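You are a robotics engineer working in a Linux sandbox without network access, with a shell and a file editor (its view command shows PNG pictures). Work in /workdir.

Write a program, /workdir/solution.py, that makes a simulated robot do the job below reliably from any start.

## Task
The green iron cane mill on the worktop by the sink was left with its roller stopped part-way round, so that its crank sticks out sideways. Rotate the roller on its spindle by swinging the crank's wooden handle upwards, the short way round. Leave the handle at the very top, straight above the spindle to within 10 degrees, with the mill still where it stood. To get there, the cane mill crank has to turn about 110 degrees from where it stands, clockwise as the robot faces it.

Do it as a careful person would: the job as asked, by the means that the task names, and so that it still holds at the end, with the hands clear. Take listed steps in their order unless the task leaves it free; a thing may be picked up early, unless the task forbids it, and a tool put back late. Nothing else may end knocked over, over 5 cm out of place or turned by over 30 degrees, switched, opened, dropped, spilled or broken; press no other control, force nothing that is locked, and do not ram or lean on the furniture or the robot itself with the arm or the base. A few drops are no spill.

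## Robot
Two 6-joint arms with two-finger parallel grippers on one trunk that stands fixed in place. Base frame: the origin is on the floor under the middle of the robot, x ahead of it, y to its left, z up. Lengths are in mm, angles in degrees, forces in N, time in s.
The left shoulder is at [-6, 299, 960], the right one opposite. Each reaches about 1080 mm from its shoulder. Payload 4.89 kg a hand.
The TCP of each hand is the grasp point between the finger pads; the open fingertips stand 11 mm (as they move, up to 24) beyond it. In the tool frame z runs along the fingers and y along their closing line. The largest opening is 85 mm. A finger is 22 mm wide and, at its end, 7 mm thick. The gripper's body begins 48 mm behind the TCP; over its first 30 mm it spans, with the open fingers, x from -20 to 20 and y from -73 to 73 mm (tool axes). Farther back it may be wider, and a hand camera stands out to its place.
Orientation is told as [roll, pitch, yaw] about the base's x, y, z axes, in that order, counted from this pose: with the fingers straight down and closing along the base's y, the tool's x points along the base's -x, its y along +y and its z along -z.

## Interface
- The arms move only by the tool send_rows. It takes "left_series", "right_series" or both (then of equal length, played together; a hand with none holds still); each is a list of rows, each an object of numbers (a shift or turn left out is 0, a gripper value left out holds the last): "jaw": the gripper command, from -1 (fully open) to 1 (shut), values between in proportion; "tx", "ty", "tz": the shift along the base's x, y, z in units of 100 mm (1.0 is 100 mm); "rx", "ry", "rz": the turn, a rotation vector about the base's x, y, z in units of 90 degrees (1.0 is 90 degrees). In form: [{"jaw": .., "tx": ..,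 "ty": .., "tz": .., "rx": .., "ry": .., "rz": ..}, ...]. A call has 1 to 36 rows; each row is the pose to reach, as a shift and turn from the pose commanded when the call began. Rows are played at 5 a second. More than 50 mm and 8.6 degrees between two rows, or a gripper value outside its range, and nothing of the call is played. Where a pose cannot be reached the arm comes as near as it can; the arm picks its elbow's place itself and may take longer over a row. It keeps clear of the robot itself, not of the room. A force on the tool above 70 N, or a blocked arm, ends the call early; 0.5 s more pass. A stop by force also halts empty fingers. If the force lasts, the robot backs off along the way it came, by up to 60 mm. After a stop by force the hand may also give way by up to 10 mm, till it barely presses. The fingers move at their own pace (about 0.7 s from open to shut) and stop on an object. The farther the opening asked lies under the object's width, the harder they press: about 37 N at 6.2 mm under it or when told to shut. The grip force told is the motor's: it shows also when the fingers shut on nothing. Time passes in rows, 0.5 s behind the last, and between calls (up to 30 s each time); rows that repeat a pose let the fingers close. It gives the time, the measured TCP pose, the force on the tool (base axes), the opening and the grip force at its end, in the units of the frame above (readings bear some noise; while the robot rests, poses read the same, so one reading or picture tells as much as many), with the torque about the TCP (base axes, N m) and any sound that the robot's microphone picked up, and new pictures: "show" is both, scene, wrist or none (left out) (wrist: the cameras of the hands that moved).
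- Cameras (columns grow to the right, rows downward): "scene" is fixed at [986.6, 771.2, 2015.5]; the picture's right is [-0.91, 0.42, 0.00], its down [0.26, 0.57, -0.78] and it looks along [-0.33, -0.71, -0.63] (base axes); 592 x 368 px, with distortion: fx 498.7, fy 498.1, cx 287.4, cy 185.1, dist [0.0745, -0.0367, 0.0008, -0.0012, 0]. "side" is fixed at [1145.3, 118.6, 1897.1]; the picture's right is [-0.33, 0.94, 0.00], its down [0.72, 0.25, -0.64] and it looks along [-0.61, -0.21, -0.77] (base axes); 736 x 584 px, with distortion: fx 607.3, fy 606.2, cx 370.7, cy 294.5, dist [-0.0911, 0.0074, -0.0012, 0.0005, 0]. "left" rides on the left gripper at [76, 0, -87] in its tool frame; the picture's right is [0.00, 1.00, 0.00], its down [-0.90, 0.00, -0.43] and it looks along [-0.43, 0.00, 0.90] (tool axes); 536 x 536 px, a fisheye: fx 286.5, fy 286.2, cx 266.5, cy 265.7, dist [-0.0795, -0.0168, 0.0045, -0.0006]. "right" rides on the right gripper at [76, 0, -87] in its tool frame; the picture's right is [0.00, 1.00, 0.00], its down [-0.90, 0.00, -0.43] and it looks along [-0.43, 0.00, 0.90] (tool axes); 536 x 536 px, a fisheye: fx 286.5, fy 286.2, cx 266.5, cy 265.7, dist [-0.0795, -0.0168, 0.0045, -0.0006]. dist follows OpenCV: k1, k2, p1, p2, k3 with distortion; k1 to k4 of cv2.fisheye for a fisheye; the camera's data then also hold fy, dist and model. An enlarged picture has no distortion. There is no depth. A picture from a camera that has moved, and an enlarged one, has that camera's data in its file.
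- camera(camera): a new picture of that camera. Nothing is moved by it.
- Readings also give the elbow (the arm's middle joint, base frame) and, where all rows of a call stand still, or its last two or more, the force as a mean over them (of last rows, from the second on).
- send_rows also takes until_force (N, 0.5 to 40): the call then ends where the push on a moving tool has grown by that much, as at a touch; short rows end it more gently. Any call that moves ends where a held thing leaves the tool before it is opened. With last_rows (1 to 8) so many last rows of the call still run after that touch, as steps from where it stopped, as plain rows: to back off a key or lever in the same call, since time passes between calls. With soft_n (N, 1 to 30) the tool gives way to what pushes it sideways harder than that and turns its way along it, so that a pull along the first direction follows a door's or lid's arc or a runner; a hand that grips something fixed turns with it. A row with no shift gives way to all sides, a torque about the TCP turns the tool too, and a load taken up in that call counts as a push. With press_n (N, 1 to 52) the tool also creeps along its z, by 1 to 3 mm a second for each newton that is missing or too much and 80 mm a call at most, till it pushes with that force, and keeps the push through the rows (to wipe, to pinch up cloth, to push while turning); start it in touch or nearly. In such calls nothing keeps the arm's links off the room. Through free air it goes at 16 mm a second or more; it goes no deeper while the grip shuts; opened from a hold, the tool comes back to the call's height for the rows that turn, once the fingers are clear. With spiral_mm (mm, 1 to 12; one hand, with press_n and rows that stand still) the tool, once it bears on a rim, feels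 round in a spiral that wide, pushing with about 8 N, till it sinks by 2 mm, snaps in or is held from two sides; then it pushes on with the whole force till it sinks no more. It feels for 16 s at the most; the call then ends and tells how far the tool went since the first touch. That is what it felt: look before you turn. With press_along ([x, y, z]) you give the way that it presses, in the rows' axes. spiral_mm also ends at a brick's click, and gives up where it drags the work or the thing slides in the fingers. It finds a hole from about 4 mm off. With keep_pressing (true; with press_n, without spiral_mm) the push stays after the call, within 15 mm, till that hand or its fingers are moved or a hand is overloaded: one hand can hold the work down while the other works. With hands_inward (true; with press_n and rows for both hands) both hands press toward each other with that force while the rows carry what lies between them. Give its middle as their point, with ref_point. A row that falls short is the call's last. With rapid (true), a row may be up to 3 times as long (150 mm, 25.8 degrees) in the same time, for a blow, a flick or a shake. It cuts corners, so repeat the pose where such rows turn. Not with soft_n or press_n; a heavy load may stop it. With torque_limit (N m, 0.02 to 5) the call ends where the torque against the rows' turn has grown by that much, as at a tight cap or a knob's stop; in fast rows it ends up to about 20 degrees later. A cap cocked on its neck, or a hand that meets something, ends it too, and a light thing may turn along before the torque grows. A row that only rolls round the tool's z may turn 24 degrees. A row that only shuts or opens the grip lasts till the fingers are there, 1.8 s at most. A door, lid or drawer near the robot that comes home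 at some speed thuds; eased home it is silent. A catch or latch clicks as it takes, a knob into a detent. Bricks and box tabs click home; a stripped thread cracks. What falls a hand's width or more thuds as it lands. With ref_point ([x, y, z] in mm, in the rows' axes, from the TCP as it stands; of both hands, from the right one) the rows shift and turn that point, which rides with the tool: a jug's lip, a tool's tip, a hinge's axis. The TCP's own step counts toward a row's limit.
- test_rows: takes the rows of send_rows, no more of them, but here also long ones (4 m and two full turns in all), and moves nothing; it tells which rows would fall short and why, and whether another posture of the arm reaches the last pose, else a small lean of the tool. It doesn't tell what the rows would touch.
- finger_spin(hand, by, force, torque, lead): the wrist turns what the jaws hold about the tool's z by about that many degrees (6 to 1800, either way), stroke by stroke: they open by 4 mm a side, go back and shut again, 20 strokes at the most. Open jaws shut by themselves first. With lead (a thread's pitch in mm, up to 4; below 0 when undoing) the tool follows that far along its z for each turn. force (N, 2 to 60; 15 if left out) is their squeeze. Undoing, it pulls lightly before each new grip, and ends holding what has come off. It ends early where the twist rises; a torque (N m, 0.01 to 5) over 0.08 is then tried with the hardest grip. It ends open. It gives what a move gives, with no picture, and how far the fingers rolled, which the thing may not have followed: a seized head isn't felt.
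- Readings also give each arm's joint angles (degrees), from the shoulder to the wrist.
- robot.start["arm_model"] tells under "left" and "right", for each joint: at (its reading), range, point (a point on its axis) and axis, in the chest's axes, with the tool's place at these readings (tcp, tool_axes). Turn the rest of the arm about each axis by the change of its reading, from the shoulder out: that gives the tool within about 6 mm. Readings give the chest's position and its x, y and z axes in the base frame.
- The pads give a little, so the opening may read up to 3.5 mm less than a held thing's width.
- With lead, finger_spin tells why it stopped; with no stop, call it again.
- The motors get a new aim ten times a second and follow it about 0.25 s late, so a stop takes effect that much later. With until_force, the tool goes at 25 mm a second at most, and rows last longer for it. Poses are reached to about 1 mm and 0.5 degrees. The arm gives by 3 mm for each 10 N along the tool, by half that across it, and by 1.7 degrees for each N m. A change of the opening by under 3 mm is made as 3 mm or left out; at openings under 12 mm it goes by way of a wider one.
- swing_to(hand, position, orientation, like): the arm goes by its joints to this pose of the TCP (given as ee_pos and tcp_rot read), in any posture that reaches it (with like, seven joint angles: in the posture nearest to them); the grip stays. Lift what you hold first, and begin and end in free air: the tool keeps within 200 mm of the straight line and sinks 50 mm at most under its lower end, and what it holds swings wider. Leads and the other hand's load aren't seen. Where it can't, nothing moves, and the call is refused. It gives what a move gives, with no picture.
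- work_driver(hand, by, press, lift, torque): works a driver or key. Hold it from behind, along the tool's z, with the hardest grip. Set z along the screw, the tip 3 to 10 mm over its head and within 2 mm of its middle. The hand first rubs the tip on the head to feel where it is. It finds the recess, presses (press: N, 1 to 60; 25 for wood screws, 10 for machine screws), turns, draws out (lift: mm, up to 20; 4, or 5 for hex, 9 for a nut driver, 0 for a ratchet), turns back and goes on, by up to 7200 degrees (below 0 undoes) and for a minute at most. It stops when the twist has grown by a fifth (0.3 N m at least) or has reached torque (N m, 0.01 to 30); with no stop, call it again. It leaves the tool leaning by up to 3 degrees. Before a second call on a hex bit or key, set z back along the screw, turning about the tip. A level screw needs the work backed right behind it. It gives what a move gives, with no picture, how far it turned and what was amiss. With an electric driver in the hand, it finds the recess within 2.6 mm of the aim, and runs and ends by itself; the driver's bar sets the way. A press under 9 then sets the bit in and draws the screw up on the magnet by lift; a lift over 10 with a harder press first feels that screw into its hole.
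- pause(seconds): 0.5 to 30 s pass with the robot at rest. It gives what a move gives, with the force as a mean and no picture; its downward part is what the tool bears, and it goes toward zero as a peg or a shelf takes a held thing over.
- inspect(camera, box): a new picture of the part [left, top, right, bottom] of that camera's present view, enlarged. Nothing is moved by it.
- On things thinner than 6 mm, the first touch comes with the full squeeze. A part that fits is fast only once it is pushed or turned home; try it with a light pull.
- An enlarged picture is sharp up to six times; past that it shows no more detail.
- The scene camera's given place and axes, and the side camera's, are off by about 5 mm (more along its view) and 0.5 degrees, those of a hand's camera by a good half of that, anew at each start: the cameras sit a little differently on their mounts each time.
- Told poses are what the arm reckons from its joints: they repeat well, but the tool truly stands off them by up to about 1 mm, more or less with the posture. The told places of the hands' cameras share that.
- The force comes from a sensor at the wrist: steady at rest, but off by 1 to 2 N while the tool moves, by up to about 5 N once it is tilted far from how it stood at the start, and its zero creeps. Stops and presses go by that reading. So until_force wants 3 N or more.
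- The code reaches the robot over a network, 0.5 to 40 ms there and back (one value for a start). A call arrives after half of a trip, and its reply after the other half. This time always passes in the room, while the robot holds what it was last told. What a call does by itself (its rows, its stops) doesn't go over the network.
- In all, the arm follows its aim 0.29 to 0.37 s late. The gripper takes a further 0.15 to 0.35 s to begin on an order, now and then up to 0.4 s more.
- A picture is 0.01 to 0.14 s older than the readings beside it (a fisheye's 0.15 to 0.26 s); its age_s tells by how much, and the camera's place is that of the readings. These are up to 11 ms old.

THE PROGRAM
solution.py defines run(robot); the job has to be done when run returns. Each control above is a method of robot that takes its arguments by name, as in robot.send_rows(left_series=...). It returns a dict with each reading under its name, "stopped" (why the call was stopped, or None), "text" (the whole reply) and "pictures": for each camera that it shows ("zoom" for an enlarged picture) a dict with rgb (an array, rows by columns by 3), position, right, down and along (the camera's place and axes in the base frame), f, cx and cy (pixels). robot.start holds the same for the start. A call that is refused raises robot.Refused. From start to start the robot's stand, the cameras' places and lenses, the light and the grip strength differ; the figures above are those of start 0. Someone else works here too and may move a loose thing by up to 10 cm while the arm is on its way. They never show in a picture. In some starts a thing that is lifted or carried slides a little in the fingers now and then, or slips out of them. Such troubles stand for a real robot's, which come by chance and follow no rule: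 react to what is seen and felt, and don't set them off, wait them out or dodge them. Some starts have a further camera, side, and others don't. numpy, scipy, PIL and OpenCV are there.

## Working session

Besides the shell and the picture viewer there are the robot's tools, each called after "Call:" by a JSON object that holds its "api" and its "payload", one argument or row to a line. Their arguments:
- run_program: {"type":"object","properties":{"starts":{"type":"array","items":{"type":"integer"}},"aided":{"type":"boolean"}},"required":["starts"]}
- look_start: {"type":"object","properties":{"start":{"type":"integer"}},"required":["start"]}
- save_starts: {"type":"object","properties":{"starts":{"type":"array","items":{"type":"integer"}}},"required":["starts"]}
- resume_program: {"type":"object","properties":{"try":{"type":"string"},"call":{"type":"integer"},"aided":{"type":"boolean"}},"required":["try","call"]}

Start 0 reads:
time: 0.0
left_ee_pos: [376.2, 94.5, 1386.2]
left_tcp_rot: [0.0, 0.0, -0.1]
left_wrist_force: [0.0, 0.0, 0.0]
left_torque: [0.0, 0.0, 0.0]
left_gripper_width: 85.1
left_finger_force: 0.1
left_joint angles: [28.7, 3.6, 0.0, 47.9, 51.5, 90.0, 28.6]
left_elbow: [80.0, 400.8, 1384.0]
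right_ee_pos: [340.9, -184.7, 1385.7]
right_tcp_rot: [0.0, 0.0, 0.0]
right_wrist_force: [0.0, 0.0, 0.0]
right_torque: [0.0, 0.0, 0.0]
right_gripper_width: 85.1
right_finger_force: 0.2
right_joint angles: [18.5, -8.5, 0.0, 59.4, 50.9, 90.0, 18.5]
right_elbow: [-1.9, -433.0, 1380.1]
chest position: [0.0, 0.2, 960.1]
chest axes: [[1.0, 0.0, 0.0], [0.0, 1.0, 0.0], [0.0, 0.0, 1.0]]
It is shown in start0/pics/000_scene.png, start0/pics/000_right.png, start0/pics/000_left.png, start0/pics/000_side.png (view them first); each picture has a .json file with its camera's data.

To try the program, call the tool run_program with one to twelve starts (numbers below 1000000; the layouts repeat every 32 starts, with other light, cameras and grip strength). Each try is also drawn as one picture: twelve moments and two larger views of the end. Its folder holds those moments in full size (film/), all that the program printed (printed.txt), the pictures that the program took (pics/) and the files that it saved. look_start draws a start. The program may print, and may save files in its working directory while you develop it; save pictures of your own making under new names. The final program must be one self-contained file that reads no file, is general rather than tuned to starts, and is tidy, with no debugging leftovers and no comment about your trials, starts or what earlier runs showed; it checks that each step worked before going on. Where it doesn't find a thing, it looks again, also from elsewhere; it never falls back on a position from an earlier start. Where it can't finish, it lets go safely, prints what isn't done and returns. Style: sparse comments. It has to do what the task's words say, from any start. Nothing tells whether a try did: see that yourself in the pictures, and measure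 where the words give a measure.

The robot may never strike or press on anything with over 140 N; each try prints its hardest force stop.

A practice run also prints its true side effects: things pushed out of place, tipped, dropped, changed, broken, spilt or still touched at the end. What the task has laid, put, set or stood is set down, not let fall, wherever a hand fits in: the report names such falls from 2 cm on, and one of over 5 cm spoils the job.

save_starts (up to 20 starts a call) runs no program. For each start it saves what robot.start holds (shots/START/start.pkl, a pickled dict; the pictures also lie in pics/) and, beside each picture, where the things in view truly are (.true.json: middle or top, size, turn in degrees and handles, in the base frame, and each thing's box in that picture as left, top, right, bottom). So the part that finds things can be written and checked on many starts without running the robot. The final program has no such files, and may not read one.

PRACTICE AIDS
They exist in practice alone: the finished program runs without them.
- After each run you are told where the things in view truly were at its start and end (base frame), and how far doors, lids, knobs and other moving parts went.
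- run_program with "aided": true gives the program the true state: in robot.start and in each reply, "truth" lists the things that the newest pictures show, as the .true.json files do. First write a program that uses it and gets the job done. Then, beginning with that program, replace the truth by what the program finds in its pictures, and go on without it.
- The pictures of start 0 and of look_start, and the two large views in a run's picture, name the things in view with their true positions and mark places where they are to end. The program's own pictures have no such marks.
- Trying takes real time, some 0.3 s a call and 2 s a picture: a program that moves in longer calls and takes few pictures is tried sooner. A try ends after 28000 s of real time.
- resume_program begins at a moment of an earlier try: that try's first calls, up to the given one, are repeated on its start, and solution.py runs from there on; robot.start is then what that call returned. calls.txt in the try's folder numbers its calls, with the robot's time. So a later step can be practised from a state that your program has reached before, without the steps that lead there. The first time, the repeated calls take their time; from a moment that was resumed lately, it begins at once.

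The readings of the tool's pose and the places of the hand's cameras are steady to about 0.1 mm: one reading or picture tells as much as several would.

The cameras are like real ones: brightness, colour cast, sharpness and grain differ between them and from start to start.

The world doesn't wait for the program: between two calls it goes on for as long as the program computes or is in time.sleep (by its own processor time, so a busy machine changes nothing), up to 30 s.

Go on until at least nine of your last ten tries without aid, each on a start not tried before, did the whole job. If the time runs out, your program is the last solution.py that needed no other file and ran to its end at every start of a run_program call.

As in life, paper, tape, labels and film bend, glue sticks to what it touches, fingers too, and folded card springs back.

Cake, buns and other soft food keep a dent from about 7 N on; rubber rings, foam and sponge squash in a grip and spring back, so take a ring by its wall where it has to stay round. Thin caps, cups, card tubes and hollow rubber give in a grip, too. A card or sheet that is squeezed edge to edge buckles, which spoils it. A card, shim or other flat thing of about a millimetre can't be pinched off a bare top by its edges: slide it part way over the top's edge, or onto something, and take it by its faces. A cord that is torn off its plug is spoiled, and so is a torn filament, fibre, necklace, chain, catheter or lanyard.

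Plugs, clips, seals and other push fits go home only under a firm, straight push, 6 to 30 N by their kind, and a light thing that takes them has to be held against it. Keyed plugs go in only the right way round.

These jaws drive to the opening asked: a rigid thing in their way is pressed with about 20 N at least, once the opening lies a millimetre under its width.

```bash
cd /workdir; ls -laR . | head -50; cat start0/pics/*.json; nproc; python3 -c "import cv2, numpy, scipy; print(cv2.__version__, numpy.__version__, scipy.__version__)"
```

```text
.:
total 16
drwxr-xr-x  4 agent agent 4096 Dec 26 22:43 .
drwxr-xr-x 22 root  root  4096 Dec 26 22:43 ..
drwxr-xr-x  2 agent agent 4096 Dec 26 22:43 pics
drwxr-xr-x  3 agent agent 4096 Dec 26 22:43 start0

./pics:
total 8
drwxr-xr-x 2 agent agent 4096 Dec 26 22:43 .
drwxr-xr-x 4 agent agent 4096 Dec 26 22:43 ..

./start0:
total 12
drwxr-xr-x 3 agent agent 4096 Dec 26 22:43 .
drwxr-xr-x 4 agent agent 4096 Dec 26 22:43 ..
drwxr-xr-x 2 agent agent 4096 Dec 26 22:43 pics

./start0/pics:
total 1700
drwxr-xr-x 2 agent agent   4096 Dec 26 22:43 .
drwxr-xr-x 3 agent agent   4096 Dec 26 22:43 ..
-rw-r--r-- 1 agent agent    272 Jan  1  1970 000_left.json
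-rw-r--r-- 1 agent agent 336228 Jan  1  1970 000_left.png
-rw-r--r-- 1 agent agent    274 Jan  1  1970 000_right.json
-rw-r--r-- 1 agent agent 324877 Jan  1  1970 000_right.png
-rw-r--r-- 1 agent agent    275 Jan  1  1970 000_scene.json
-rw-r--r-- 1 agent agent 386563 Jan  1  1970 000_scene.png
-rw-r--r-- 1 agent agent    275 Jan  1  1970 000_side.json
-rw-r--r-- 1 agent agent 656474 Jan  1  1970 000_side.png
{"position": [300.5, 94.3, 1472.4], "right": [0.0024, 1.0, -0.0019], "down": [0.9023, -0.0014, 0.4312], "along": [0.4312, -0.0028, -0.9023], "f": 286.5, "cx": 266.5, "cy": 265.7, "fy": 286.2, "dist": [-0.0795, -0.0168, 0.0045, -0.0006], "model": "fisheye", "age_s": 0.196}{"position": [264.5, -184.8, 1472.4], "right": [0.0024, 1.0, -0.0013], "down": [0.9023, -0.0016, 0.4312], "along": [0.4312, -0.0022, -0.9023], "f": 286.5, "cx": 266.5, "cy": 265.7, "fy": 286.2, "dist": [-0.0795, -0.0168, 0.0045, -0.0006], "model": "fisheye", "age_s": 0.234}{"position": [986.6, 771.2, 2015.5], "right": [-0.9076, 0.4198, 0.0], "down": [0.2637, 0.5701, -0.7781], "along": [-0.3266, -0.7062, -0.6282], "f": 498.7, "cx": 287.4, "cy": 185.1, "fy": 498.1, "dist": [0.0745, -0.0367, 0.0008, -0.0012, 0], "model": "radial", "age_s": 0.055}{"position": [1145.3, 118.6, 1897.1], "right": [-0.3275, 0.9448, 0.0], "down": [0.723, 0.2506, -0.6438], "along": [-0.6083, -0.2109, -0.7652], "f": 607.3, "cx": 370.7, "cy": 294.5, "fy": 606.2, "dist": [-0.0911, 0.0074, -0.0012, 0.0005, 0], "model": "radial", "age_s": 0.043}2
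4.12.0 2.3.5 1.16.1
```

View /workdir/start0/pics/000_scene.png

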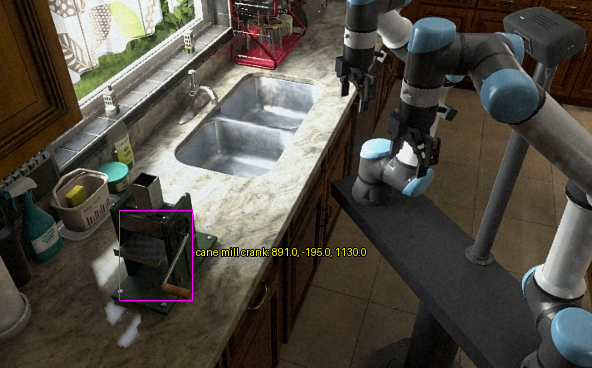

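View /workdir/start0/pics/000_side.png

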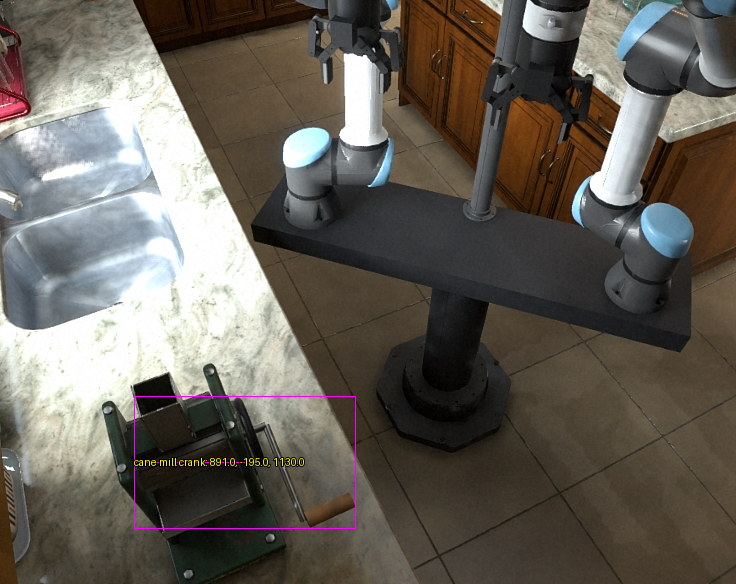

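View /workdir/start0/pics/000_left.png

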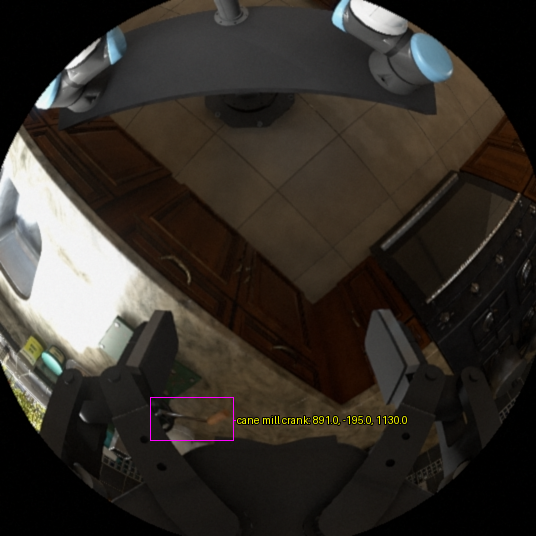

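View /workdir/start0/pics/000_right.png

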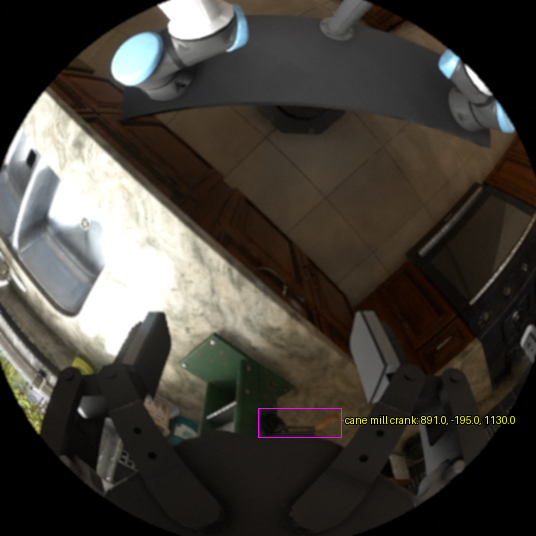

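Call:
{"api": "save_starts", "payload": {
  "starts": [0,1,2,3,4,5,6,7,8,9,10,11,12,13,14,15,16,17,18,19]
}}

```text
shots/0: start.pkl, pics/000_scene.true.json, pics/000_right.true.json, pics/000_left.true.json, pics/000_side.true.json
shots/1: start.pkl, pics/000_scene.true.json, pics/000_right.true.json, pics/000_left.true.json, pics/000_side.true.json
shots/2: start.pkl, pics/000_scene.true.json, pics/000_right.true.json, pics/000_left.true.json, pics/000_side.true.json
shots/3: start.pkl, pics/000_scene.true.json, pics/000_right.true.json, pics/000_left.true.json, pics/000_side.true.json
shots/4: start.pkl, pics/000_scene.true.json, pics/000_right.true.json, pics/000_left.true.json, pics/000_side.true.json
shots/5: start.pkl, pics/000_scene.true.json, pics/000_right.true.json, pics/000_left.true.json, pics/000_side.true.json
shots/6: start.pkl, pics/000_scene.true.json, pics/000_right.true.json, pics/000_left.true.json, pics/000_side.true.json
shots/7: start.pkl, pics/000_scene.true.json, pics/000_right.true.json, pics/000_left.true.json, pics/000_side.true.json
shots/8: start.pkl, pics/000_scene.true.json, pics/000_right.true.json, pics/000_left.true.json, pics/000_side.true.json
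shots/9: start.pkl, pics/000_scene.true.json, pics/000_right.true.json, pics/000_left.true.json, pics/000_side.true.json
shots/10: start.pkl, pics/000_scene.true.json, pics/000_right.true.json, pics/000_left.true.json, pics/000_side.true.json
shots/11: start.pkl, pics/000_scene.true.json, pics/000_right.true.json, pics/000_left.true.json, pics/000_side.true.json
shots/12: start.pkl, pics/000_scene.true.json, pics/000_right.true.json, pics/000_left.true.json, pics/000_side.true.json
shots/13: start.pkl, pics/000_scene.true.json, pics/000_right.true.json, pics/000_left.true.json, pics/000_side.true.json
shots/14: start.pkl, pics/000_scene.true.json, pics/000_right.true.json, pics/000_left.true.json, pics/000_side.true.json
shots/15: start.pkl, pics/000_scene.true.json, pics/000_right.true.json, pics/000_left.true.json, pics/000_side.true.json
shots/16: start.pkl, pics/000_scene.true.json, pics/000_right.true.json, pics/000_left.true.json, pics/000_side.true.json
shots/17: start.pkl, pics/000_scene.true.json, pics/000_right.true.json, pics/000_left.true.json, pics/000_side.true.json
shots/18: start.pkl, pics/000_scene.true.json, pics/000_right.true.json, pics/000_left.true.json, pics/000_side.true.json
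shots/19: start.pkl, pics/000_scene.true.json, pics/000_right.true.json, pics/000_left.true.json, pics/000_side.true.json
```

```bash
cd /workdir; ls -R shots/0; cat shots/0/pics/*.true.json; python3 -c "
import pickle, numpy as np
s=pickle.load(open('shots/0/start.pkl','rb'))
for k,v in s.items():
    if k=='pictures':
        for c,p in v.items(): print(c,{a:(b.shape if a=='rgb' else b) for a,b in p.items()})
    else: print(k,':',v)
"; for i in $(seq 0 19); do echo $i; cat shots/$i/pics/000_scene.true.json; echo; done
```

```text
shots/0:
pics
start.pkl

shots/0/pics:
000_left.json
000_left.png
000_left.true.json
000_right.json
000_right.png
000_right.true.json
000_scene.json
000_scene.png
000_scene.true.json
000_side.json
000_side.png
000_side.true.json
{"time_s": 0.0, "things": [{"name": "cane mill crank", "centre": [891.0, -195.0, 1130.0], "handles": [[887.0, -25.0, 1087.0]], "moves": "turns", "axis": [0.71, -0.71, 0.0], "pivot": [846.0, -170.0, 1135.0], "now": 69.9, "shut_open": [0.0, 360.0], "box": [150, 397, 233, 440]}]}{"time_s": 0.0, "things": [{"name": "cane mill crank", "centre": [891.0, -195.0, 1130.0], "handles": [[887.0, -25.0, 1087.0]], "moves": "turns", "axis": [0.71, -0.71, 0.0], "pivot": [846.0, -170.0, 1135.0], "now": 69.9, "shut_open": [0.0, 360.0], "box": [258, 408, 341, 437]}]}{"time_s": 0.0, "things": [{"name": "cane mill crank", "centre": [891.0, -195.0, 1130.0], "handles": [[887.0, -25.0, 1087.0]], "moves": "turns", "axis": [0.71, -0.71, 0.0], "pivot": [846.0, -170.0, 1135.0], "now": 69.9, "shut_open": [0.0, 360.0], "box": [119, 210, 192, 300]}]}{"time_s": 0.0, "things": [{"name": "cane mill crank", "centre": [891.0, -195.0, 1130.0], "handles": [[887.0, -25.0, 1087.0]], "moves": "turns", "axis": [0.71, -0.71, 0.0], "pivot": [846.0, -170.0, 1135.0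], "now": 69.9, "shut_open": [0.0, 360.0], "box": [134, 396, 355, 528]}]}stopped : None
text : time: 0.0
left_ee_pos: [376.2, 94.5, 1386.2]
left_tcp_rot: [0.0, 0.0, -0.1]
left_wrist_force: [0.0, 0.0, 0.0]
left_torque: [0.0, 0.0, 0.0]
left_gripper_width: 85.1
left_finger_force: 0.1
left_joint angles: [28.7, 3.6, 0.0, 47.9, 51.5, 90.0, 28.6]
left_elbow: [80.0, 400.8, 1384.0]
right_ee_pos: [340.9, -184.7, 1385.7]
right_tcp_rot: [0.0, 0.0, 0.0]
right_wrist_force: [0.0, 0.0, 0.0]
right_torque: [0.0, 0.0, 0.0]
right_gripper_width: 85.1
right_finger_force: 0.2
right_joint angles: [18.5, -8.5, 0.0, 59.4, 50.9, 90.0, 18.5]
right_elbow: [-1.9, -433.0, 1380.1]
chest position: [0.0, 0.2, 960.1]
chest axes: [[1.0, 0.0, 0.0], [0.0, 1.0, 0.0], [0.0, 0.0, 1.0]]
time : 0.0
left_ee_pos : [376.2, 94.5, 1386.2]
left_tcp_rot : [0.0, 0.0, -0.1]
left_wrist_force : [0.0, 0.0, 0.0]
left_torque : [0.0, 0.0, 0.0]
left_gripper_width : 85.1
left_finger_force : 0.1
left_joint angles : [28.7, 3.6, 0.0, 47.9, 51.5, 90.0, 28.6]
left_elbow : [80.0, 400.8, 1384.0]
right_ee_pos : [340.9, -184.7, 1385.7]
right_tcp_rot : [0.0, 0.0, 0.0]
right_wrist_force : [0.0, 0.0, 0.0]
right_torque : [0.0, 0.0, 0.0]
right_gripper_width : 85.1
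right_finger_force : 0.2
right_joint angles : [18.5, -8.5, 0.0, 59.4, 50.9, 90.0, 18.5]
right_elbow : [-1.9, -433.0, 1380.1]
chest position : [0.0, 0.2, 960.1]
chest axes : [[1.0, 0.0, 0.0], [0.0, 1.0, 0.0], [0.0, 0.0, 1.0]]
scene {'position': array([ 986.6,  771.2, 2015.5]), 'right': array([-0.9076,  0.4198,  0.    ]), 'down': array([ 0.2637,  0.5701, -0.7781]), 'along': array([-0.3266, -0.7062, -0.6282]), 'f': 498.7, 'cx': 287.4, 'cy': 185.1, 'fy': 498.1, 'dist': array([ 0.0745, -0.0367,  0.0008, -0.0012,  0.    ]), 'model': 'radial', 'age_s': 0.055, 'rgb': (368, 592, 3)}
right {'position': array([ 264.5, -184.8, 1472.4]), 'right': array([ 0.0024,  1.    , -0.0013]), 'down': array([ 0.9023, -0.0016,  0.4312]), 'along': array([ 0.4312, -0.0022, -0.9023]), 'f': 286.5, 'cx': 266.5, 'cy': 265.7, 'fy': 286.2, 'dist': array([-0.0795, -0.0168,  0.0045, -0.0006]), 'model': 'fisheye', 'age_s': 0.234, 'rgb': (536, 536, 3)}
left {'position': array([ 300.5,   94.3, 1472.4]), 'right': array([ 0.0024,  1.    , -0.0019]), 'down': array([ 0.9023, -0.0014,  0.4312]), 'along': array([ 0.4312, -0.0028, -0.9023]), 'f': 286.5, 'cx': 266.5, 'cy': 265.7, 'fy': 286.2, 'dist': array([-0.0795, -0.0168,  0.0045, -0.0006]), 'model': 'fisheye', 'age_s': 0.196, 'rgb': (536, 536, 3)}
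side {'position': array([1145.3,  118.6, 1897.1]), 'right': array([-0.3275,  0.9448,  0.    ]), 'down': array([ 0.723 ,  0.2506, -0.6438]), 'along': array([-0.6083, -0.2109, -0.7652]), 'f': 607.3, 'cx': 370.7, 'cy': 294.5, 'fy': 606.2, 'dist': array([-0.0911,  0.0074, -0.0012,  0.0005,  0.    ]), 'model': 'radial', 'age_s': 0.043, 'rgb': (584, 736, 3)}
arm_model : {'left': {'at': [28.66, 3.61, 0.0, 47.9, 51.53, 89.99, 28.6], 'range': [[-170.0, 170.0], [-95.0, 112.0], [0.0, 0.0], [2.0, 164.0], [-66.0, 273.0], [-170.0, 170.0], [-175.0, 175.0]], 'point': [[60.0, 420.0, 0.0], [-6.2, 298.9, 0.0], [-6.2, 298.9, 0.0], [80.1, 401.0, 424.2], [349.4, 253.9, 668.1], [288.5, 142.4, 668.1], [376.3, 94.4, 568.2]], 'axis': [[0.0, 0.0, -1.0], [0.4795, 0.8775, 0.0], [0.0, 0.0, 0.0], [0.4795, 0.8775, 0.0], [-0.4795, -0.8775, 0.0], [0.8775, -0.4795, 0.0004], [-0.0002, 0.0004, 1.0]], 'slides': [False, False, False, False, False, False, False], 'tcp': [376.3, 94.4, 426.1], 'tool_axes': [[-1.0, 0.0009, -0.0002], [0.0009, 1.0, -0.0004], [0.0002, -0.0004, -1.0]]}, 'right': {'at': [18.47, -8.53, 0.0, 59.38, 50.87, 89.99, 18.49], 'range': [[-170.0, 170.0], [-95.0, 112.0], [0.0, 0.0], [2.0, 164.0], [-66.0, 273.0], [-170.0, 170.0], [-175.0, 175.0]], 'point': [[60.0, -420.0, 0.0], [16.3, -289.1, 0.0], [16.3, -289.1, 0.0], [-2.0, -433.3, 420.3], [286.4, -337.0, 667.8], [246.1, -216.6, 667.8], [341.0, -184.9, 567.8]], 'axis': [[0.0, 0.0, 1.0], [-0.3167, 0.9485, 0.0], [0.0, 0.0, 0.0], [-0.3167, 0.9485, 0.0], [0.3167, -0.9485, 0.0], [-0.9485, -0.3167, -0.0003], [0.0003, 0.0002, -1.0]], 'slides': [False, False, False, False, False, False, False], 'tcp': [341.1, -184.9, 425.8], 'tool_axes': [[-1.0, 0.0004, -0.0003], [0.0004, 1.0, 0.0002], [0.0003, 0.0002, -1.0]]}}
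0
{"time_s": 0.0, "things": [{"name": "cane mill crank", "centre": [891.0, -195.0, 1130.0], "handles": [[887.0, -25.0, 1087.0]], "moves": "turns", "axis": [0.71, -0.71, 0.0], "pivot": [846.0, -170.0, 1135.0], "now": 69.9, "shut_open": [0.0, 360.0], "box": [119, 210, 192, 300]}]}
1
{"time_s": 0.0, "things": [{"name": "cane mill crank", "centre": [926.0, -160.0, 1130.0], "handles": [[923.0, 10.0, 1087.0]], "moves": "turns", "axis": [0.71, -0.71, 0.0], "pivot": [882.0, -135.0, 1135.0], "now": 69.9, "shut_open": [0.0, 360.0], "box": [108, 251, 243, 347]}]}
2
{"time_s": 0.0, "things": [{"name": "cane mill crank", "centre": [891.0, -124.0, 1130.0], "handles": [[887.0, 45.0, 1087.0]], "moves": "turns", "axis": [0.71, -0.71, 0.0], "pivot": [846.0, -100.0, 1135.0], "now": 69.9, "shut_open": [0.0, 360.0], "box": [85, 239, 198, 353]}]}
3
{"time_s": 0.0, "things": [{"name": "cane mill crank", "centre": [891.0, -195.0, 1130.0], "handles": [[887.0, -25.0, 1087.0]], "moves": "turns", "axis": [0.71, -0.71, 0.0], "pivot": [846.0, -170.0, 1135.0], "now": 69.9, "shut_open": [0.0, 360.0], "box": [63, 218, 171, 341]}]}
4
{"time_s": 0.0, "things": [{"name": "cane mill crank", "centre": [926.0, -160.0, 1130.0], "handles": [[923.0, 10.0, 1087.0]], "moves": "turns", "axis": [0.71, -0.71, 0.0], "pivot": [882.0, -135.0, 1135.0], "now": 69.9, "shut_open": [0.0, 360.0], "box": [122, 219, 215, 304]}]}
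5
{"time_s": 0.0, "things": [{"name": "cane mill crank", "centre": [891.0, -124.0, 1130.0], "handles": [[887.0, 45.0, 1087.0]], "moves": "turns", "axis": [0.71, -0.71, 0.0], "pivot": [846.0, -100.0, 1135.0], "now": 69.9, "shut_open": [0.0, 360.0], "box": [92, 246, 218, 348]}]}
6
{"time_s": 0.0, "things": [{"name": "cane mill crank", "centre": [891.0, -195.0, 1130.0], "handles": [[887.0, -25.0, 1087.0]], "moves": "turns", "axis": [0.71, -0.71, 0.0], "pivot": [846.0, -170.0, 1135.0], "now": 69.9, "shut_open": [0.0, 360.0], "box": [70, 241, 229, 357]}]}
7
{"time_s": 0.0, "things": [{"name": "cane mill crank", "centre": [926.0, -160.0, 1130.0], "handles": [[923.0, 10.0, 1087.0]], "moves": "turns", "axis": [0.71, -0.71, 0.0], "pivot": [882.0, -135.0, 1135.0], "now": 69.9, "shut_open": [0.0, 360.0], "box": [128, 210, 200, 299]}]}
8
{"time_s": 0.0, "things": [{"name": "cane mill crank", "centre": [891.0, -124.0, 1130.0], "handles": [[887.0, 45.0, 1087.0]], "moves": "turns", "axis": [0.71, -0.71, 0.0], "pivot": [846.0, -100.0, 1135.0], "now": 69.9, "shut_open": [0.0, 360.0], "box": [92, 249, 245, 356]}]}
9
{"time_s": 0.0, "things": [{"name": "cane mill crank", "centre": [891.0, -195.0, 1130.0], "handles": [[887.0, -25.0, 1087.0]], "moves": "turns", "axis": [0.71, -0.71, 0.0], "pivot": [846.0, -170.0, 1135.0], "now": 69.9, "shut_open": [0.0, 360.0], "box": [133, 272, 286, 359]}]}
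10
{"time_s": 0.0, "things": [{"name": "cane mill crank", "centre": [926.0, -160.0, 1130.0], "handles": [[923.0, 10.0, 1087.0]], "moves": "turns", "axis": [0.71, -0.71, 0.0], "pivot": [882.0, -135.0, 1135.0], "now": 69.9, "shut_open": [0.0, 360.0], "box": [75, 248, 225, 358]}]}
11
{"time_s": 0.0, "things": [{"name": "cane mill crank", "centre": [891.0, -124.0, 1130.0], "handles": [[887.0, 45.0, 1087.0]], "moves": "turns", "axis": [0.71, -0.71, 0.0], "pivot": [846.0, -100.0, 1135.0], "now": 69.9, "shut_open": [0.0, 360.0], "box": [129, 268, 284, 354]}]}
12
{"time_s": 0.0, "things": [{"name": "cane mill crank", "centre": [891.0, -195.0, 1130.0], "handles": [[887.0, -25.0, 1087.0]], "moves": "turns", "axis": [0.71, -0.71, 0.0], "pivot": [846.0, -170.0, 1135.0], "now": 69.9, "shut_open": [0.0, 360.0], "box": [119, 221, 215, 305]}]}
13
{"time_s": 0.0, "things": [{"name": "cane mill crank", "centre": [926.0, -160.0, 1130.0], "handles": [[923.0, 10.0, 1087.0]], "moves": "turns", "axis": [0.71, -0.71, 0.0], "pivot": [882.0, -135.0, 1135.0], "now": 69.9, "shut_open": [0.0, 360.0], "box": [39, 237, 159, 361]}]}
14
{"time_s": 0.0, "things": [{"name": "cane mill crank", "centre": [891.0, -124.0, 1130.0], "handles": [[887.0, 45.0, 1087.0]], "moves": "turns", "axis": [0.71, -0.71, 0.0], "pivot": [846.0, -100.0, 1135.0], "now": 69.9, "shut_open": [0.0, 360.0], "box": [124, 263, 294, 359]}]}
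15
{"time_s": 0.0, "things": [{"name": "cane mill crank", "centre": [926.0, -160.0, 1130.0], "handles": [[923.0, 10.0, 1087.0]], "moves": "turns", "axis": [0.71, -0.71, 0.0], "pivot": [882.0, -135.0, 1135.0], "now": 69.9, "shut_open": [0.0, 360.0], "box": [124, 252, 245, 334]}]}
16
{"time_s": 0.0, "things": [{"name": "cane mill crank", "centre": [891.0, -124.0, 1130.0], "handles": [[887.0, 45.0, 1087.0]], "moves": "turns", "axis": [0.71, -0.71, 0.0], "pivot": [846.0, -100.0, 1135.0], "now": 69.9, "shut_open": [0.0, 360.0], "box": [153, 250, 276, 328]}]}
17
{"time_s": 0.0, "things": [{"name": "cane mill crank", "centre": [891.0, -124.0, 1130.0], "handles": [[887.0, 45.0, 1087.0]], "moves": "turns", "axis": [0.71, -0.71, 0.0], "pivot": [846.0, -100.0, 1135.0], "now": 69.9, "shut_open": [0.0, 360.0], "box": [142, 240, 264, 322]}]}
18
{"time_s": 0.0, "things": [{"name": "cane mill crank", "centre": [891.0, -124.0, 1130.0], "handles": [[887.0, 45.0, 1087.0]], "moves": "turns", "axis": [0.71, -0.71, 0.0], "pivot": [846.0, -100.0, 1135.0], "now": 69.9, "shut_open": [0.0, 360.0], "box": [102, 249, 237, 349]}]}
19
{"time_s": 0.0, "things": [{"name": "cane mill crank", "centre": [891.0, -124.0, 1130.0], "handles": [[887.0, 45.0, 1087.0]], "moves": "turns", "axis": [0.71, -0.71, 0.0], "pivot": [846.0, -100.0, 1135.0], "now": 69.9, "shut_open": [0.0, 360.0], "box": [115, 260, 293, 364]}]}
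```

Call:
{"api": "save_starts", "payload": {
  "starts": [20,21,22,23,24,25,26,27,28,29,30,31,32,33,34,35,36,37,38,39]
}}

```text
shots/20: start.pkl, pics/000_scene.true.json, pics/000_right.true.json, pics/000_left.true.json, pics/000_side.true.json
shots/21: start.pkl, pics/000_scene.true.json, pics/000_right.true.json, pics/000_left.true.json, pics/000_side.true.json
shots/22: start.pkl, pics/000_scene.true.json, pics/000_right.true.json, pics/000_left.true.json, pics/000_side.true.json
shots/23: start.pkl, pics/000_scene.true.json, pics/000_right.true.json, pics/000_left.true.json, pics/000_side.true.json
shots/24: start.pkl, pics/000_scene.true.json, pics/000_right.true.json, pics/000_left.true.json, pics/000_side.true.json
shots/25: start.pkl, pics/000_scene.true.json, pics/000_right.true.json, pics/000_left.true.json, pics/000_side.true.json
shots/26: start.pkl, pics/000_scene.true.json, pics/000_right.true.json, pics/000_left.true.json, pics/000_side.true.json
shots/27: start.pkl, pics/000_scene.true.json, pics/000_right.true.json, pics/000_left.true.json, pics/000_side.true.json
shots/28: start.pkl, pics/000_scene.true.json, pics/000_right.true.json, pics/000_left.true.json, pics/000_side.true.json
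shots/29: start.pkl, pics/000_scene.true.json, pics/000_right.true.json, pics/000_left.true.json, pics/000_side.true.json
shots/30: start.pkl, pics/000_scene.true.json, pics/000_right.true.json, pics/000_left.true.json, pics/000_side.true.json
shots/31: start.pkl, pics/000_scene.true.json, pics/000_right.true.json, pics/000_left.true.json, pics/000_side.true.json
shots/32: start.pkl, pics/000_scene.true.json, pics/000_right.true.json, pics/000_left.true.json, pics/000_side.true.json
shots/33: start.pkl, pics/000_scene.true.json, pics/000_right.true.json, pics/000_left.true.json, pics/000_side.true.json
shots/34: start.pkl, pics/000_scene.true.json, pics/000_right.true.json, pics/000_left.true.json, pics/000_side.true.json
shots/35: start.pkl, pics/000_scene.true.json, pics/000_right.true.json, pics/000_left.true.json, pics/000_side.true.json
shots/36: start.pkl, pics/000_scene.true.json, pics/000_right.true.json, pics/000_left.true.json, pics/000_side.true.json
shots/37: start.pkl, pics/000_scene.true.json, pics/000_right.true.json, pics/000_left.true.json, pics/000_side.true.json
shots/38: start.pkl, pics/000_scene.true.json, pics/000_right.true.json, pics/000_left.true.json, pics/000_side.true.json
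shots/39: start.pkl, pics/000_scene.true.json, pics/000_right.true.json, pics/000_left.true.json, pics/000_side.true.json
```

```bash
cd /workdir; python3 -c "
import pickle, numpy as np, json, cv2
ims=[]
for i in range(40):
    try: s=pickle.load(open(f'shots/{i}/start.pkl','rb'))
    except Exception as e: print(i,e); continue
    t=json.load(open(f'shots/{i}/pics/000_scene.true.json'))['things']
    print(i, list(s['pictures']), s['left_ee_pos'], s['right_ee_pos'], s['chest position'], [(x['pivot'],x['handles'],x['axis'],x['now']) for x in t], s['pictures']['scene']['position'], s['pictures']['scene']['rgb'].shape)
    im=s['pictures']['scene']['rgb'][:,:,::-1].copy()
    im=cv2.resize(im,(592,368))
    cv2.putText(im,str(i),(5,25),0,0.8,(0,255,255),2)
    ims.append(im)
cv2.imwrite('m0.png',np.vstack([np.hstack(ims[r*3:r*3+3]) for r in range(4)]))
"
```

```text
0 ['scene', 'right', 'left', 'side'] [376.2, 94.5, 1386.2] [340.9, -184.7, 1385.7] [0.0, 0.2, 960.1] [([846.0, -170.0, 1135.0], [[887.0, -25.0, 1087.0]], [0.71, -0.71, 0.0], 69.9)] [ 986.6  771.2 2015.5] (368, 592, 3)
1 ['scene', 'right', 'left', 'side'] [372.0, 109.5, 1385.4] [347.0, -173.2, 1385.9] [-0.1, 0.1, 960.0] [([882.0, -135.0, 1135.0], [[923.0, 10.0, 1087.0]], [0.71, -0.71, 0.0], 69.9)] [1019.5  224.6 1992.6] (368, 592, 3)
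2 ['scene', 'right', 'left', 'side'] [366.2, 127.1, 1386.1] [352.9, -161.2, 1422.2] [0.0, -0.0, 960.0] [([846.0, -100.0, 1135.0], [[887.0, 45.0, 1087.0]], [0.71, -0.71, 0.0], 69.9)] [ 868.9  379.8 1974.1] (368, 592, 3)
3 ['scene', 'right', 'left', 'side'] [361.0, 142.9, 1407.9] [335.3, -196.0, 1385.8] [-0.0, 0.2, 960.0] [([846.0, -170.0, 1135.0], [[887.0, -25.0, 1087.0]], [0.71, -0.71, 0.0], 69.9)] [ 832.9  381.  1980.6] (368, 592, 3)
4 ['scene', 'right', 'left', 'side'] [370.7, 113.4, 1386.0] [362.1, -139.8, 1386.3] [0.1, -0.1, 959.9] [([882.0, -135.0, 1135.0], [[923.0, 10.0, 1087.0]], [0.71, -0.71, 0.0], 69.9)] [1174.1  667.2 2080.8] (368, 592, 3)
5 ['scene', 'right', 'left', 'side'] [346.2, 173.7, 1386.0] [358.1, -149.0, 1425.2] [0.0, -0.1, 959.9] [([846.0, -100.0, 1135.0], [[887.0, 45.0, 1087.0]], [0.71, -0.71, 0.0], 69.9)] [ 969.7  354.1 1964. ] (368, 592, 3)
6 ['scene', 'right', 'left', 'side'] [369.1, 119.2, 1386.1] [341.5, -185.4, 1386.1] [-0.1, -0.0, 960.0] [([846.0, -170.0, 1135.0], [[887.0, -25.0, 1087.0]], [0.71, -0.71, 0.0], 69.9)] [1146.5  320.  1785.4] (368, 592, 3)
7 ['scene', 'right', 'left', 'side'] [372.6, 105.3, 1386.4] [359.4, -146.0, 1386.1] [0.0, 0.1, 960.0] [([882.0, -135.0, 1135.0], [[923.0, 10.0, 1087.0]], [0.71, -0.71, 0.0], 69.9)] [1022.6  794.6 2035.3] (368, 592, 3)
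8 ['scene', 'right', 'left', 'side'] [349.7, 167.4, 1385.7] [349.2, -169.2, 1386.0] [-0.0, -0.0, 960.0] [([846.0, -100.0, 1135.0], [[887.0, 45.0, 1087.0]], [0.71, -0.71, 0.0], 69.9)] [1125.4  316.4 1853.5] (368, 592, 3)
9 ['scene', 'right', 'left', 'side'] [376.7, 92.5, 1386.2] [350.4, -166.9, 1386.1] [0.1, -0.1, 960.1] [([846.0, -170.0, 1135.0], [[887.0, -25.0, 1087.0]], [0.71, -0.71, 0.0], 69.9)] [1065.    63.8 1981.8] (368, 592, 3)
10 ['scene', 'right', 'left', 'side'] [357.0, 150.8, 1385.4] [351.0, -166.0, 1433.1] [0.1, -0.1, 959.9] [([882.0, -135.0, 1135.0], [[923.0, 10.0, 1087.0]], [0.71, -0.71, 0.0], 69.9)] [1183.4  370.2 1777.4] (368, 592, 3)
11 ['scene', 'right', 'left', 'side'] [338.8, 189.1, 1426.9] [354.0, -159.3, 1385.8] [0.1, 0.1, 960.1] [([846.0, -100.0, 1135.0], [[887.0, 45.0, 1087.0]], [0.71, -0.71, 0.0], 69.9)] [1116.6  149.9 1945.6] (368, 592, 3)
12 ['scene', 'right', 'left', 'side'] [359.1, 147.6, 1386.2] [342.3, -182.6, 1386.0] [-0.2, 0.0, 959.9] [([846.0, -170.0, 1135.0], [[887.0, -25.0, 1087.0]], [0.71, -0.71, 0.0], 69.9)] [1156.7  597.8 2121.2] (368, 592, 3)
13 ['scene', 'right', 'left', 'side'] [352.2, 163.8, 1415.9] [362.9, -137.8, 1386.0] [-0.2, -0.2, 960.0] [([882.0, -135.0, 1135.0], [[923.0, 10.0, 1087.0]], [0.71, -0.71, 0.0], 69.9)] [1002.5  550.8 1796.3] (368, 592, 3)
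14 ['scene', 'right', 'left', 'side'] [352.6, 162.1, 1386.2] [362.0, -140.0, 1385.9] [-0.2, 0.1, 960.0] [([846.0, -100.0, 1135.0], [[887.0, 45.0, 1087.0]], [0.71, -0.71, 0.0], 69.9)] [1196.6  148.3 1861. ] (368, 592, 3)
15 ['scene', 'right', 'left', 'side'] [347.8, 172.4, 1385.8] [347.4, -173.2, 1386.2] [-0.2, -0.0, 960.0] [([882.0, -135.0, 1135.0], [[923.0, 10.0, 1087.0]], [0.71, -0.71, 0.0], 69.9)] [1303.5  365.6 2209.9] (368, 592, 3)
16 ['scene', 'right', 'left', 'side'] [368.5, 121.9, 1385.9] [355.8, -155.4, 1386.3] [-0.2, -0.0, 959.9] [([846.0, -100.0, 1135.0], [[887.0, 45.0, 1087.0]], [0.71, -0.71, 0.0], 69.9)] [1241.3  272.1 2245.9] (368, 592, 3)
17 ['scene', 'right', 'left', 'side'] [362.6, 138.2, 1428.9] [371.5, -111.7, 1386.1] [-0.0, -0.0, 960.0] [([846.0, -100.0, 1135.0], [[887.0, 45.0, 1087.0]], [0.71, -0.71, 0.0], 69.9)] [1300.4  358.  2181.5] (368, 592, 3)
18 ['scene', 'right', 'left', 'side'] [349.7, 168.1, 1386.1] [350.2, -167.0, 1385.8] [0.2, 0.0, 960.0] [([846.0, -100.0, 1135.0], [[887.0, 45.0, 1087.0]], [0.71, -0.71, 0.0], 69.9)] [ 996.6  301.2 1969.7] (368, 592, 3)
19 ['scene', 'right', 'left', 'side'] [366.8, 124.5, 1385.9] [354.3, -157.5, 1386.5] [0.0, -0.0, 960.0] [([846.0, -100.0, 1135.0], [[887.0, 45.0, 1087.0]], [0.71, -0.71, 0.0], 69.9)] [1224.6  167.3 1803.9] (368, 592, 3)
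20 ['scene', 'right', 'left', 'side'] [367.6, 124.4, 1385.6] [356.4, -153.9, 1385.8] [0.1, -0.1, 960.0] [([846.0, -100.0, 1135.0], [[887.0, 45.0, 1087.0]], [0.71, -0.71, 0.0], 69.9)] [ 888.6  381.4 1964.4] (368, 592, 3)
21 ['scene', 'right', 'left', 'side'] [348.6, 170.2, 1386.2] [367.4, -124.9, 1419.4] [-0.2, 0.0, 960.1] [([846.0, -100.0, 1135.0], [[887.0, 45.0, 1087.0]], [0.71, -0.71, 0.0], 69.9)] [1264.6  190.7 2270.4] (368, 592, 3)
22 ['scene', 'right', 'left', 'side'] [363.6, 134.8, 1386.0] [363.9, -135.7, 1420.3] [-0.0, 0.1, 959.9] [([846.0, -100.0, 1135.0], [[887.0, 45.0, 1087.0]], [0.71, -0.71, 0.0], 69.9)] [ 845.2  647.6 1719.3] (368, 592, 3)
23 ['scene', 'right', 'left', 'side'] [356.8, 154.4, 1385.3] [367.2, -125.3, 1385.8] [0.1, 0.1, 960.1] [([846.0, -100.0, 1135.0], [[887.0, 45.0, 1087.0]], [0.71, -0.71, 0.0], 69.9)] [ 956.9  755.2 2133.4] (368, 592, 3)
24 ['scene', 'right', 'left', 'side'] [346.4, 174.8, 1386.1] [364.2, -133.3, 1385.9] [0.1, -0.1, 960.0] [([846.0, -100.0, 1135.0], [[887.0, 45.0, 1087.0]], [0.71, -0.71, 0.0], 69.9)] [1056.8  145.3 1992.5] (368, 592, 3)
25 ['scene', 'right', 'left', 'side'] [363.4, 136.5, 1386.1] [369.9, -117.3, 1385.6] [-0.1, -0.1, 959.8] [([846.0, -100.0, 1135.0], [[887.0, 45.0, 1087.0]], [0.71, -0.71, 0.0], 69.9)] [1079.8  459.8 1783. ] (368, 592, 3)
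26 ['scene', 'right', 'left', 'side'] [352.1, 162.8, 1411.4] [345.9, -176.0, 1386.0] [0.0, 0.1, 960.1] [([846.0, -100.0, 1135.0], [[887.0, 45.0, 1087.0]], [0.71, -0.71, 0.0], 69.9)] [ 856.6  384.1 1994. ] (368, 592, 3)
27 ['scene', 'right', 'left', 'side'] [363.7, 134.1, 1411.7] [370.3, -115.3, 1385.3] [-0.0, 0.1, 960.0] [([846.0, -100.0, 1135.0], [[887.0, 45.0, 1087.0]], [0.71, -0.71, 0.0], 69.9)] [1239.8  253.1 1756. ] (368, 592, 3)
28 ['scene', 'right', 'left', 'side'] [358.5, 148.5, 1386.2] [356.5, -152.6, 1385.9] [0.1, -0.2, 960.1] [([846.0, -100.0, 1135.0], [[887.0, 45.0, 1087.0]], [0.71, -0.71, 0.0], 69.9)] [ 857.2  652.9 2243.8] (368, 592, 3)
29 ['scene', 'right', 'left', 'side'] [368.4, 121.5, 1385.9] [371.2, -112.2, 1386.1] [-0.0, 0.0, 960.0] [([846.0, -100.0, 1135.0], [[887.0, 45.0, 1087.0]], [0.71, -0.71, 0.0], 69.9)] [1073.5  141.8 1967.1] (368, 592, 3)
30 ['scene', 'right', 'left', 'side'] [338.7, 189.7, 1385.6] [356.7, -152.8, 1385.8] [-0.0, 0.0, 960.0] [([846.0, -100.0, 1135.0], [[887.0, 45.0, 1087.0]], [0.71, -0.71, 0.0], 69.9)] [1129.8  340.6 1850. ] (368, 592, 3)
31 ['scene', 'right', 'left', 'side'] [348.2, 171.7, 1431.6] [363.7, -135.6, 1385.9] [-0.1, 0.2, 959.8] [([846.0, -100.0, 1135.0], [[887.0, 45.0, 1087.0]], [0.71, -0.71, 0.0], 69.9)] [ 995.3  293.2 1981.2] (368, 592, 3)
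32 ['scene', 'right', 'left', 'side'] [364.1, 133.4, 1386.2] [344.2, -178.2, 1386.0] [-0.0, -0.2, 959.9] [([846.0, -170.0, 1135.0], [[887.0, -25.0, 1087.0]], [0.71, -0.71, 0.0], 69.9)] [ 817.4  547.1 1829.8] (368, 592, 3)
33 ['scene', 'right', 'left', 'side'] [350.0, 166.9, 1385.8] [353.4, -159.9, 1386.2] [-0.0, -0.1, 960.0] [([882.0, -135.0, 1135.0], [[923.0, 10.0, 1087.0]], [0.71, -0.71, 0.0], 69.9)] [1044.9  506.1 1805.2] (368, 592, 3)
34 ['scene', 'right', 'left', 'side'] [355.5, 155.3, 1385.7] [357.2, -151.6, 1386.1] [0.0, 0.1, 959.8] [([846.0, -100.0, 1135.0], [[887.0, 45.0, 1087.0]], [0.71, -0.71, 0.0], 69.9)] [1094.6  662.4 2136.9] (368, 592, 3)
35 ['scene', 'right', 'left', 'side'] [364.4, 133.2, 1385.7] [332.3, -200.4, 1430.7] [0.1, 0.0, 960.0] [([846.0, -170.0, 1135.0], [[887.0, -25.0, 1087.0]], [0.71, -0.71, 0.0], 69.9)] [1059.5  463.9 1736.5] (368, 592, 3)
36 ['scene', 'right', 'left', 'side'] [362.2, 139.9, 1385.6] [342.4, -182.0, 1431.4] [0.1, 0.1, 960.0] [([882.0, -135.0, 1135.0], [[923.0, 10.0, 1087.0]], [0.71, -0.71, 0.0], 69.9)] [1166.   362.4 1792.9] (368, 592, 3)
37 ['scene', 'right', 'left', 'side'] [341.4, 184.9, 1386.3] [350.8, -166.5, 1385.6] [0.1, -0.2, 960.0] [([846.0, -100.0, 1135.0], [[887.0, 45.0, 1087.0]], [0.71, -0.71, 0.0], 69.9)] [ 978.9  670.5 2209.4] (368, 592, 3)
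38 ['scene', 'right', 'left', 'side'] [366.1, 130.7, 1386.7] [354.1, -158.4, 1385.9] [0.1, 0.1, 960.1] [([846.0, -170.0, 1135.0], [[887.0, -25.0, 1087.0]], [0.71, -0.71, 0.0], 69.9)] [1220.1  342.6 2235.4] (368, 592, 3)
39 ['scene', 'right', 'left', 'side'] [349.6, 167.2, 1386.2] [360.0, -145.0, 1385.4] [0.1, 0.1, 960.1] [([882.0, -135.0, 1135.0], [[923.0, 10.0, 1087.0]], [0.71, -0.71, 0.0], 69.9)] [ 956.3  477.9 1905.7] (368, 592, 3)
```

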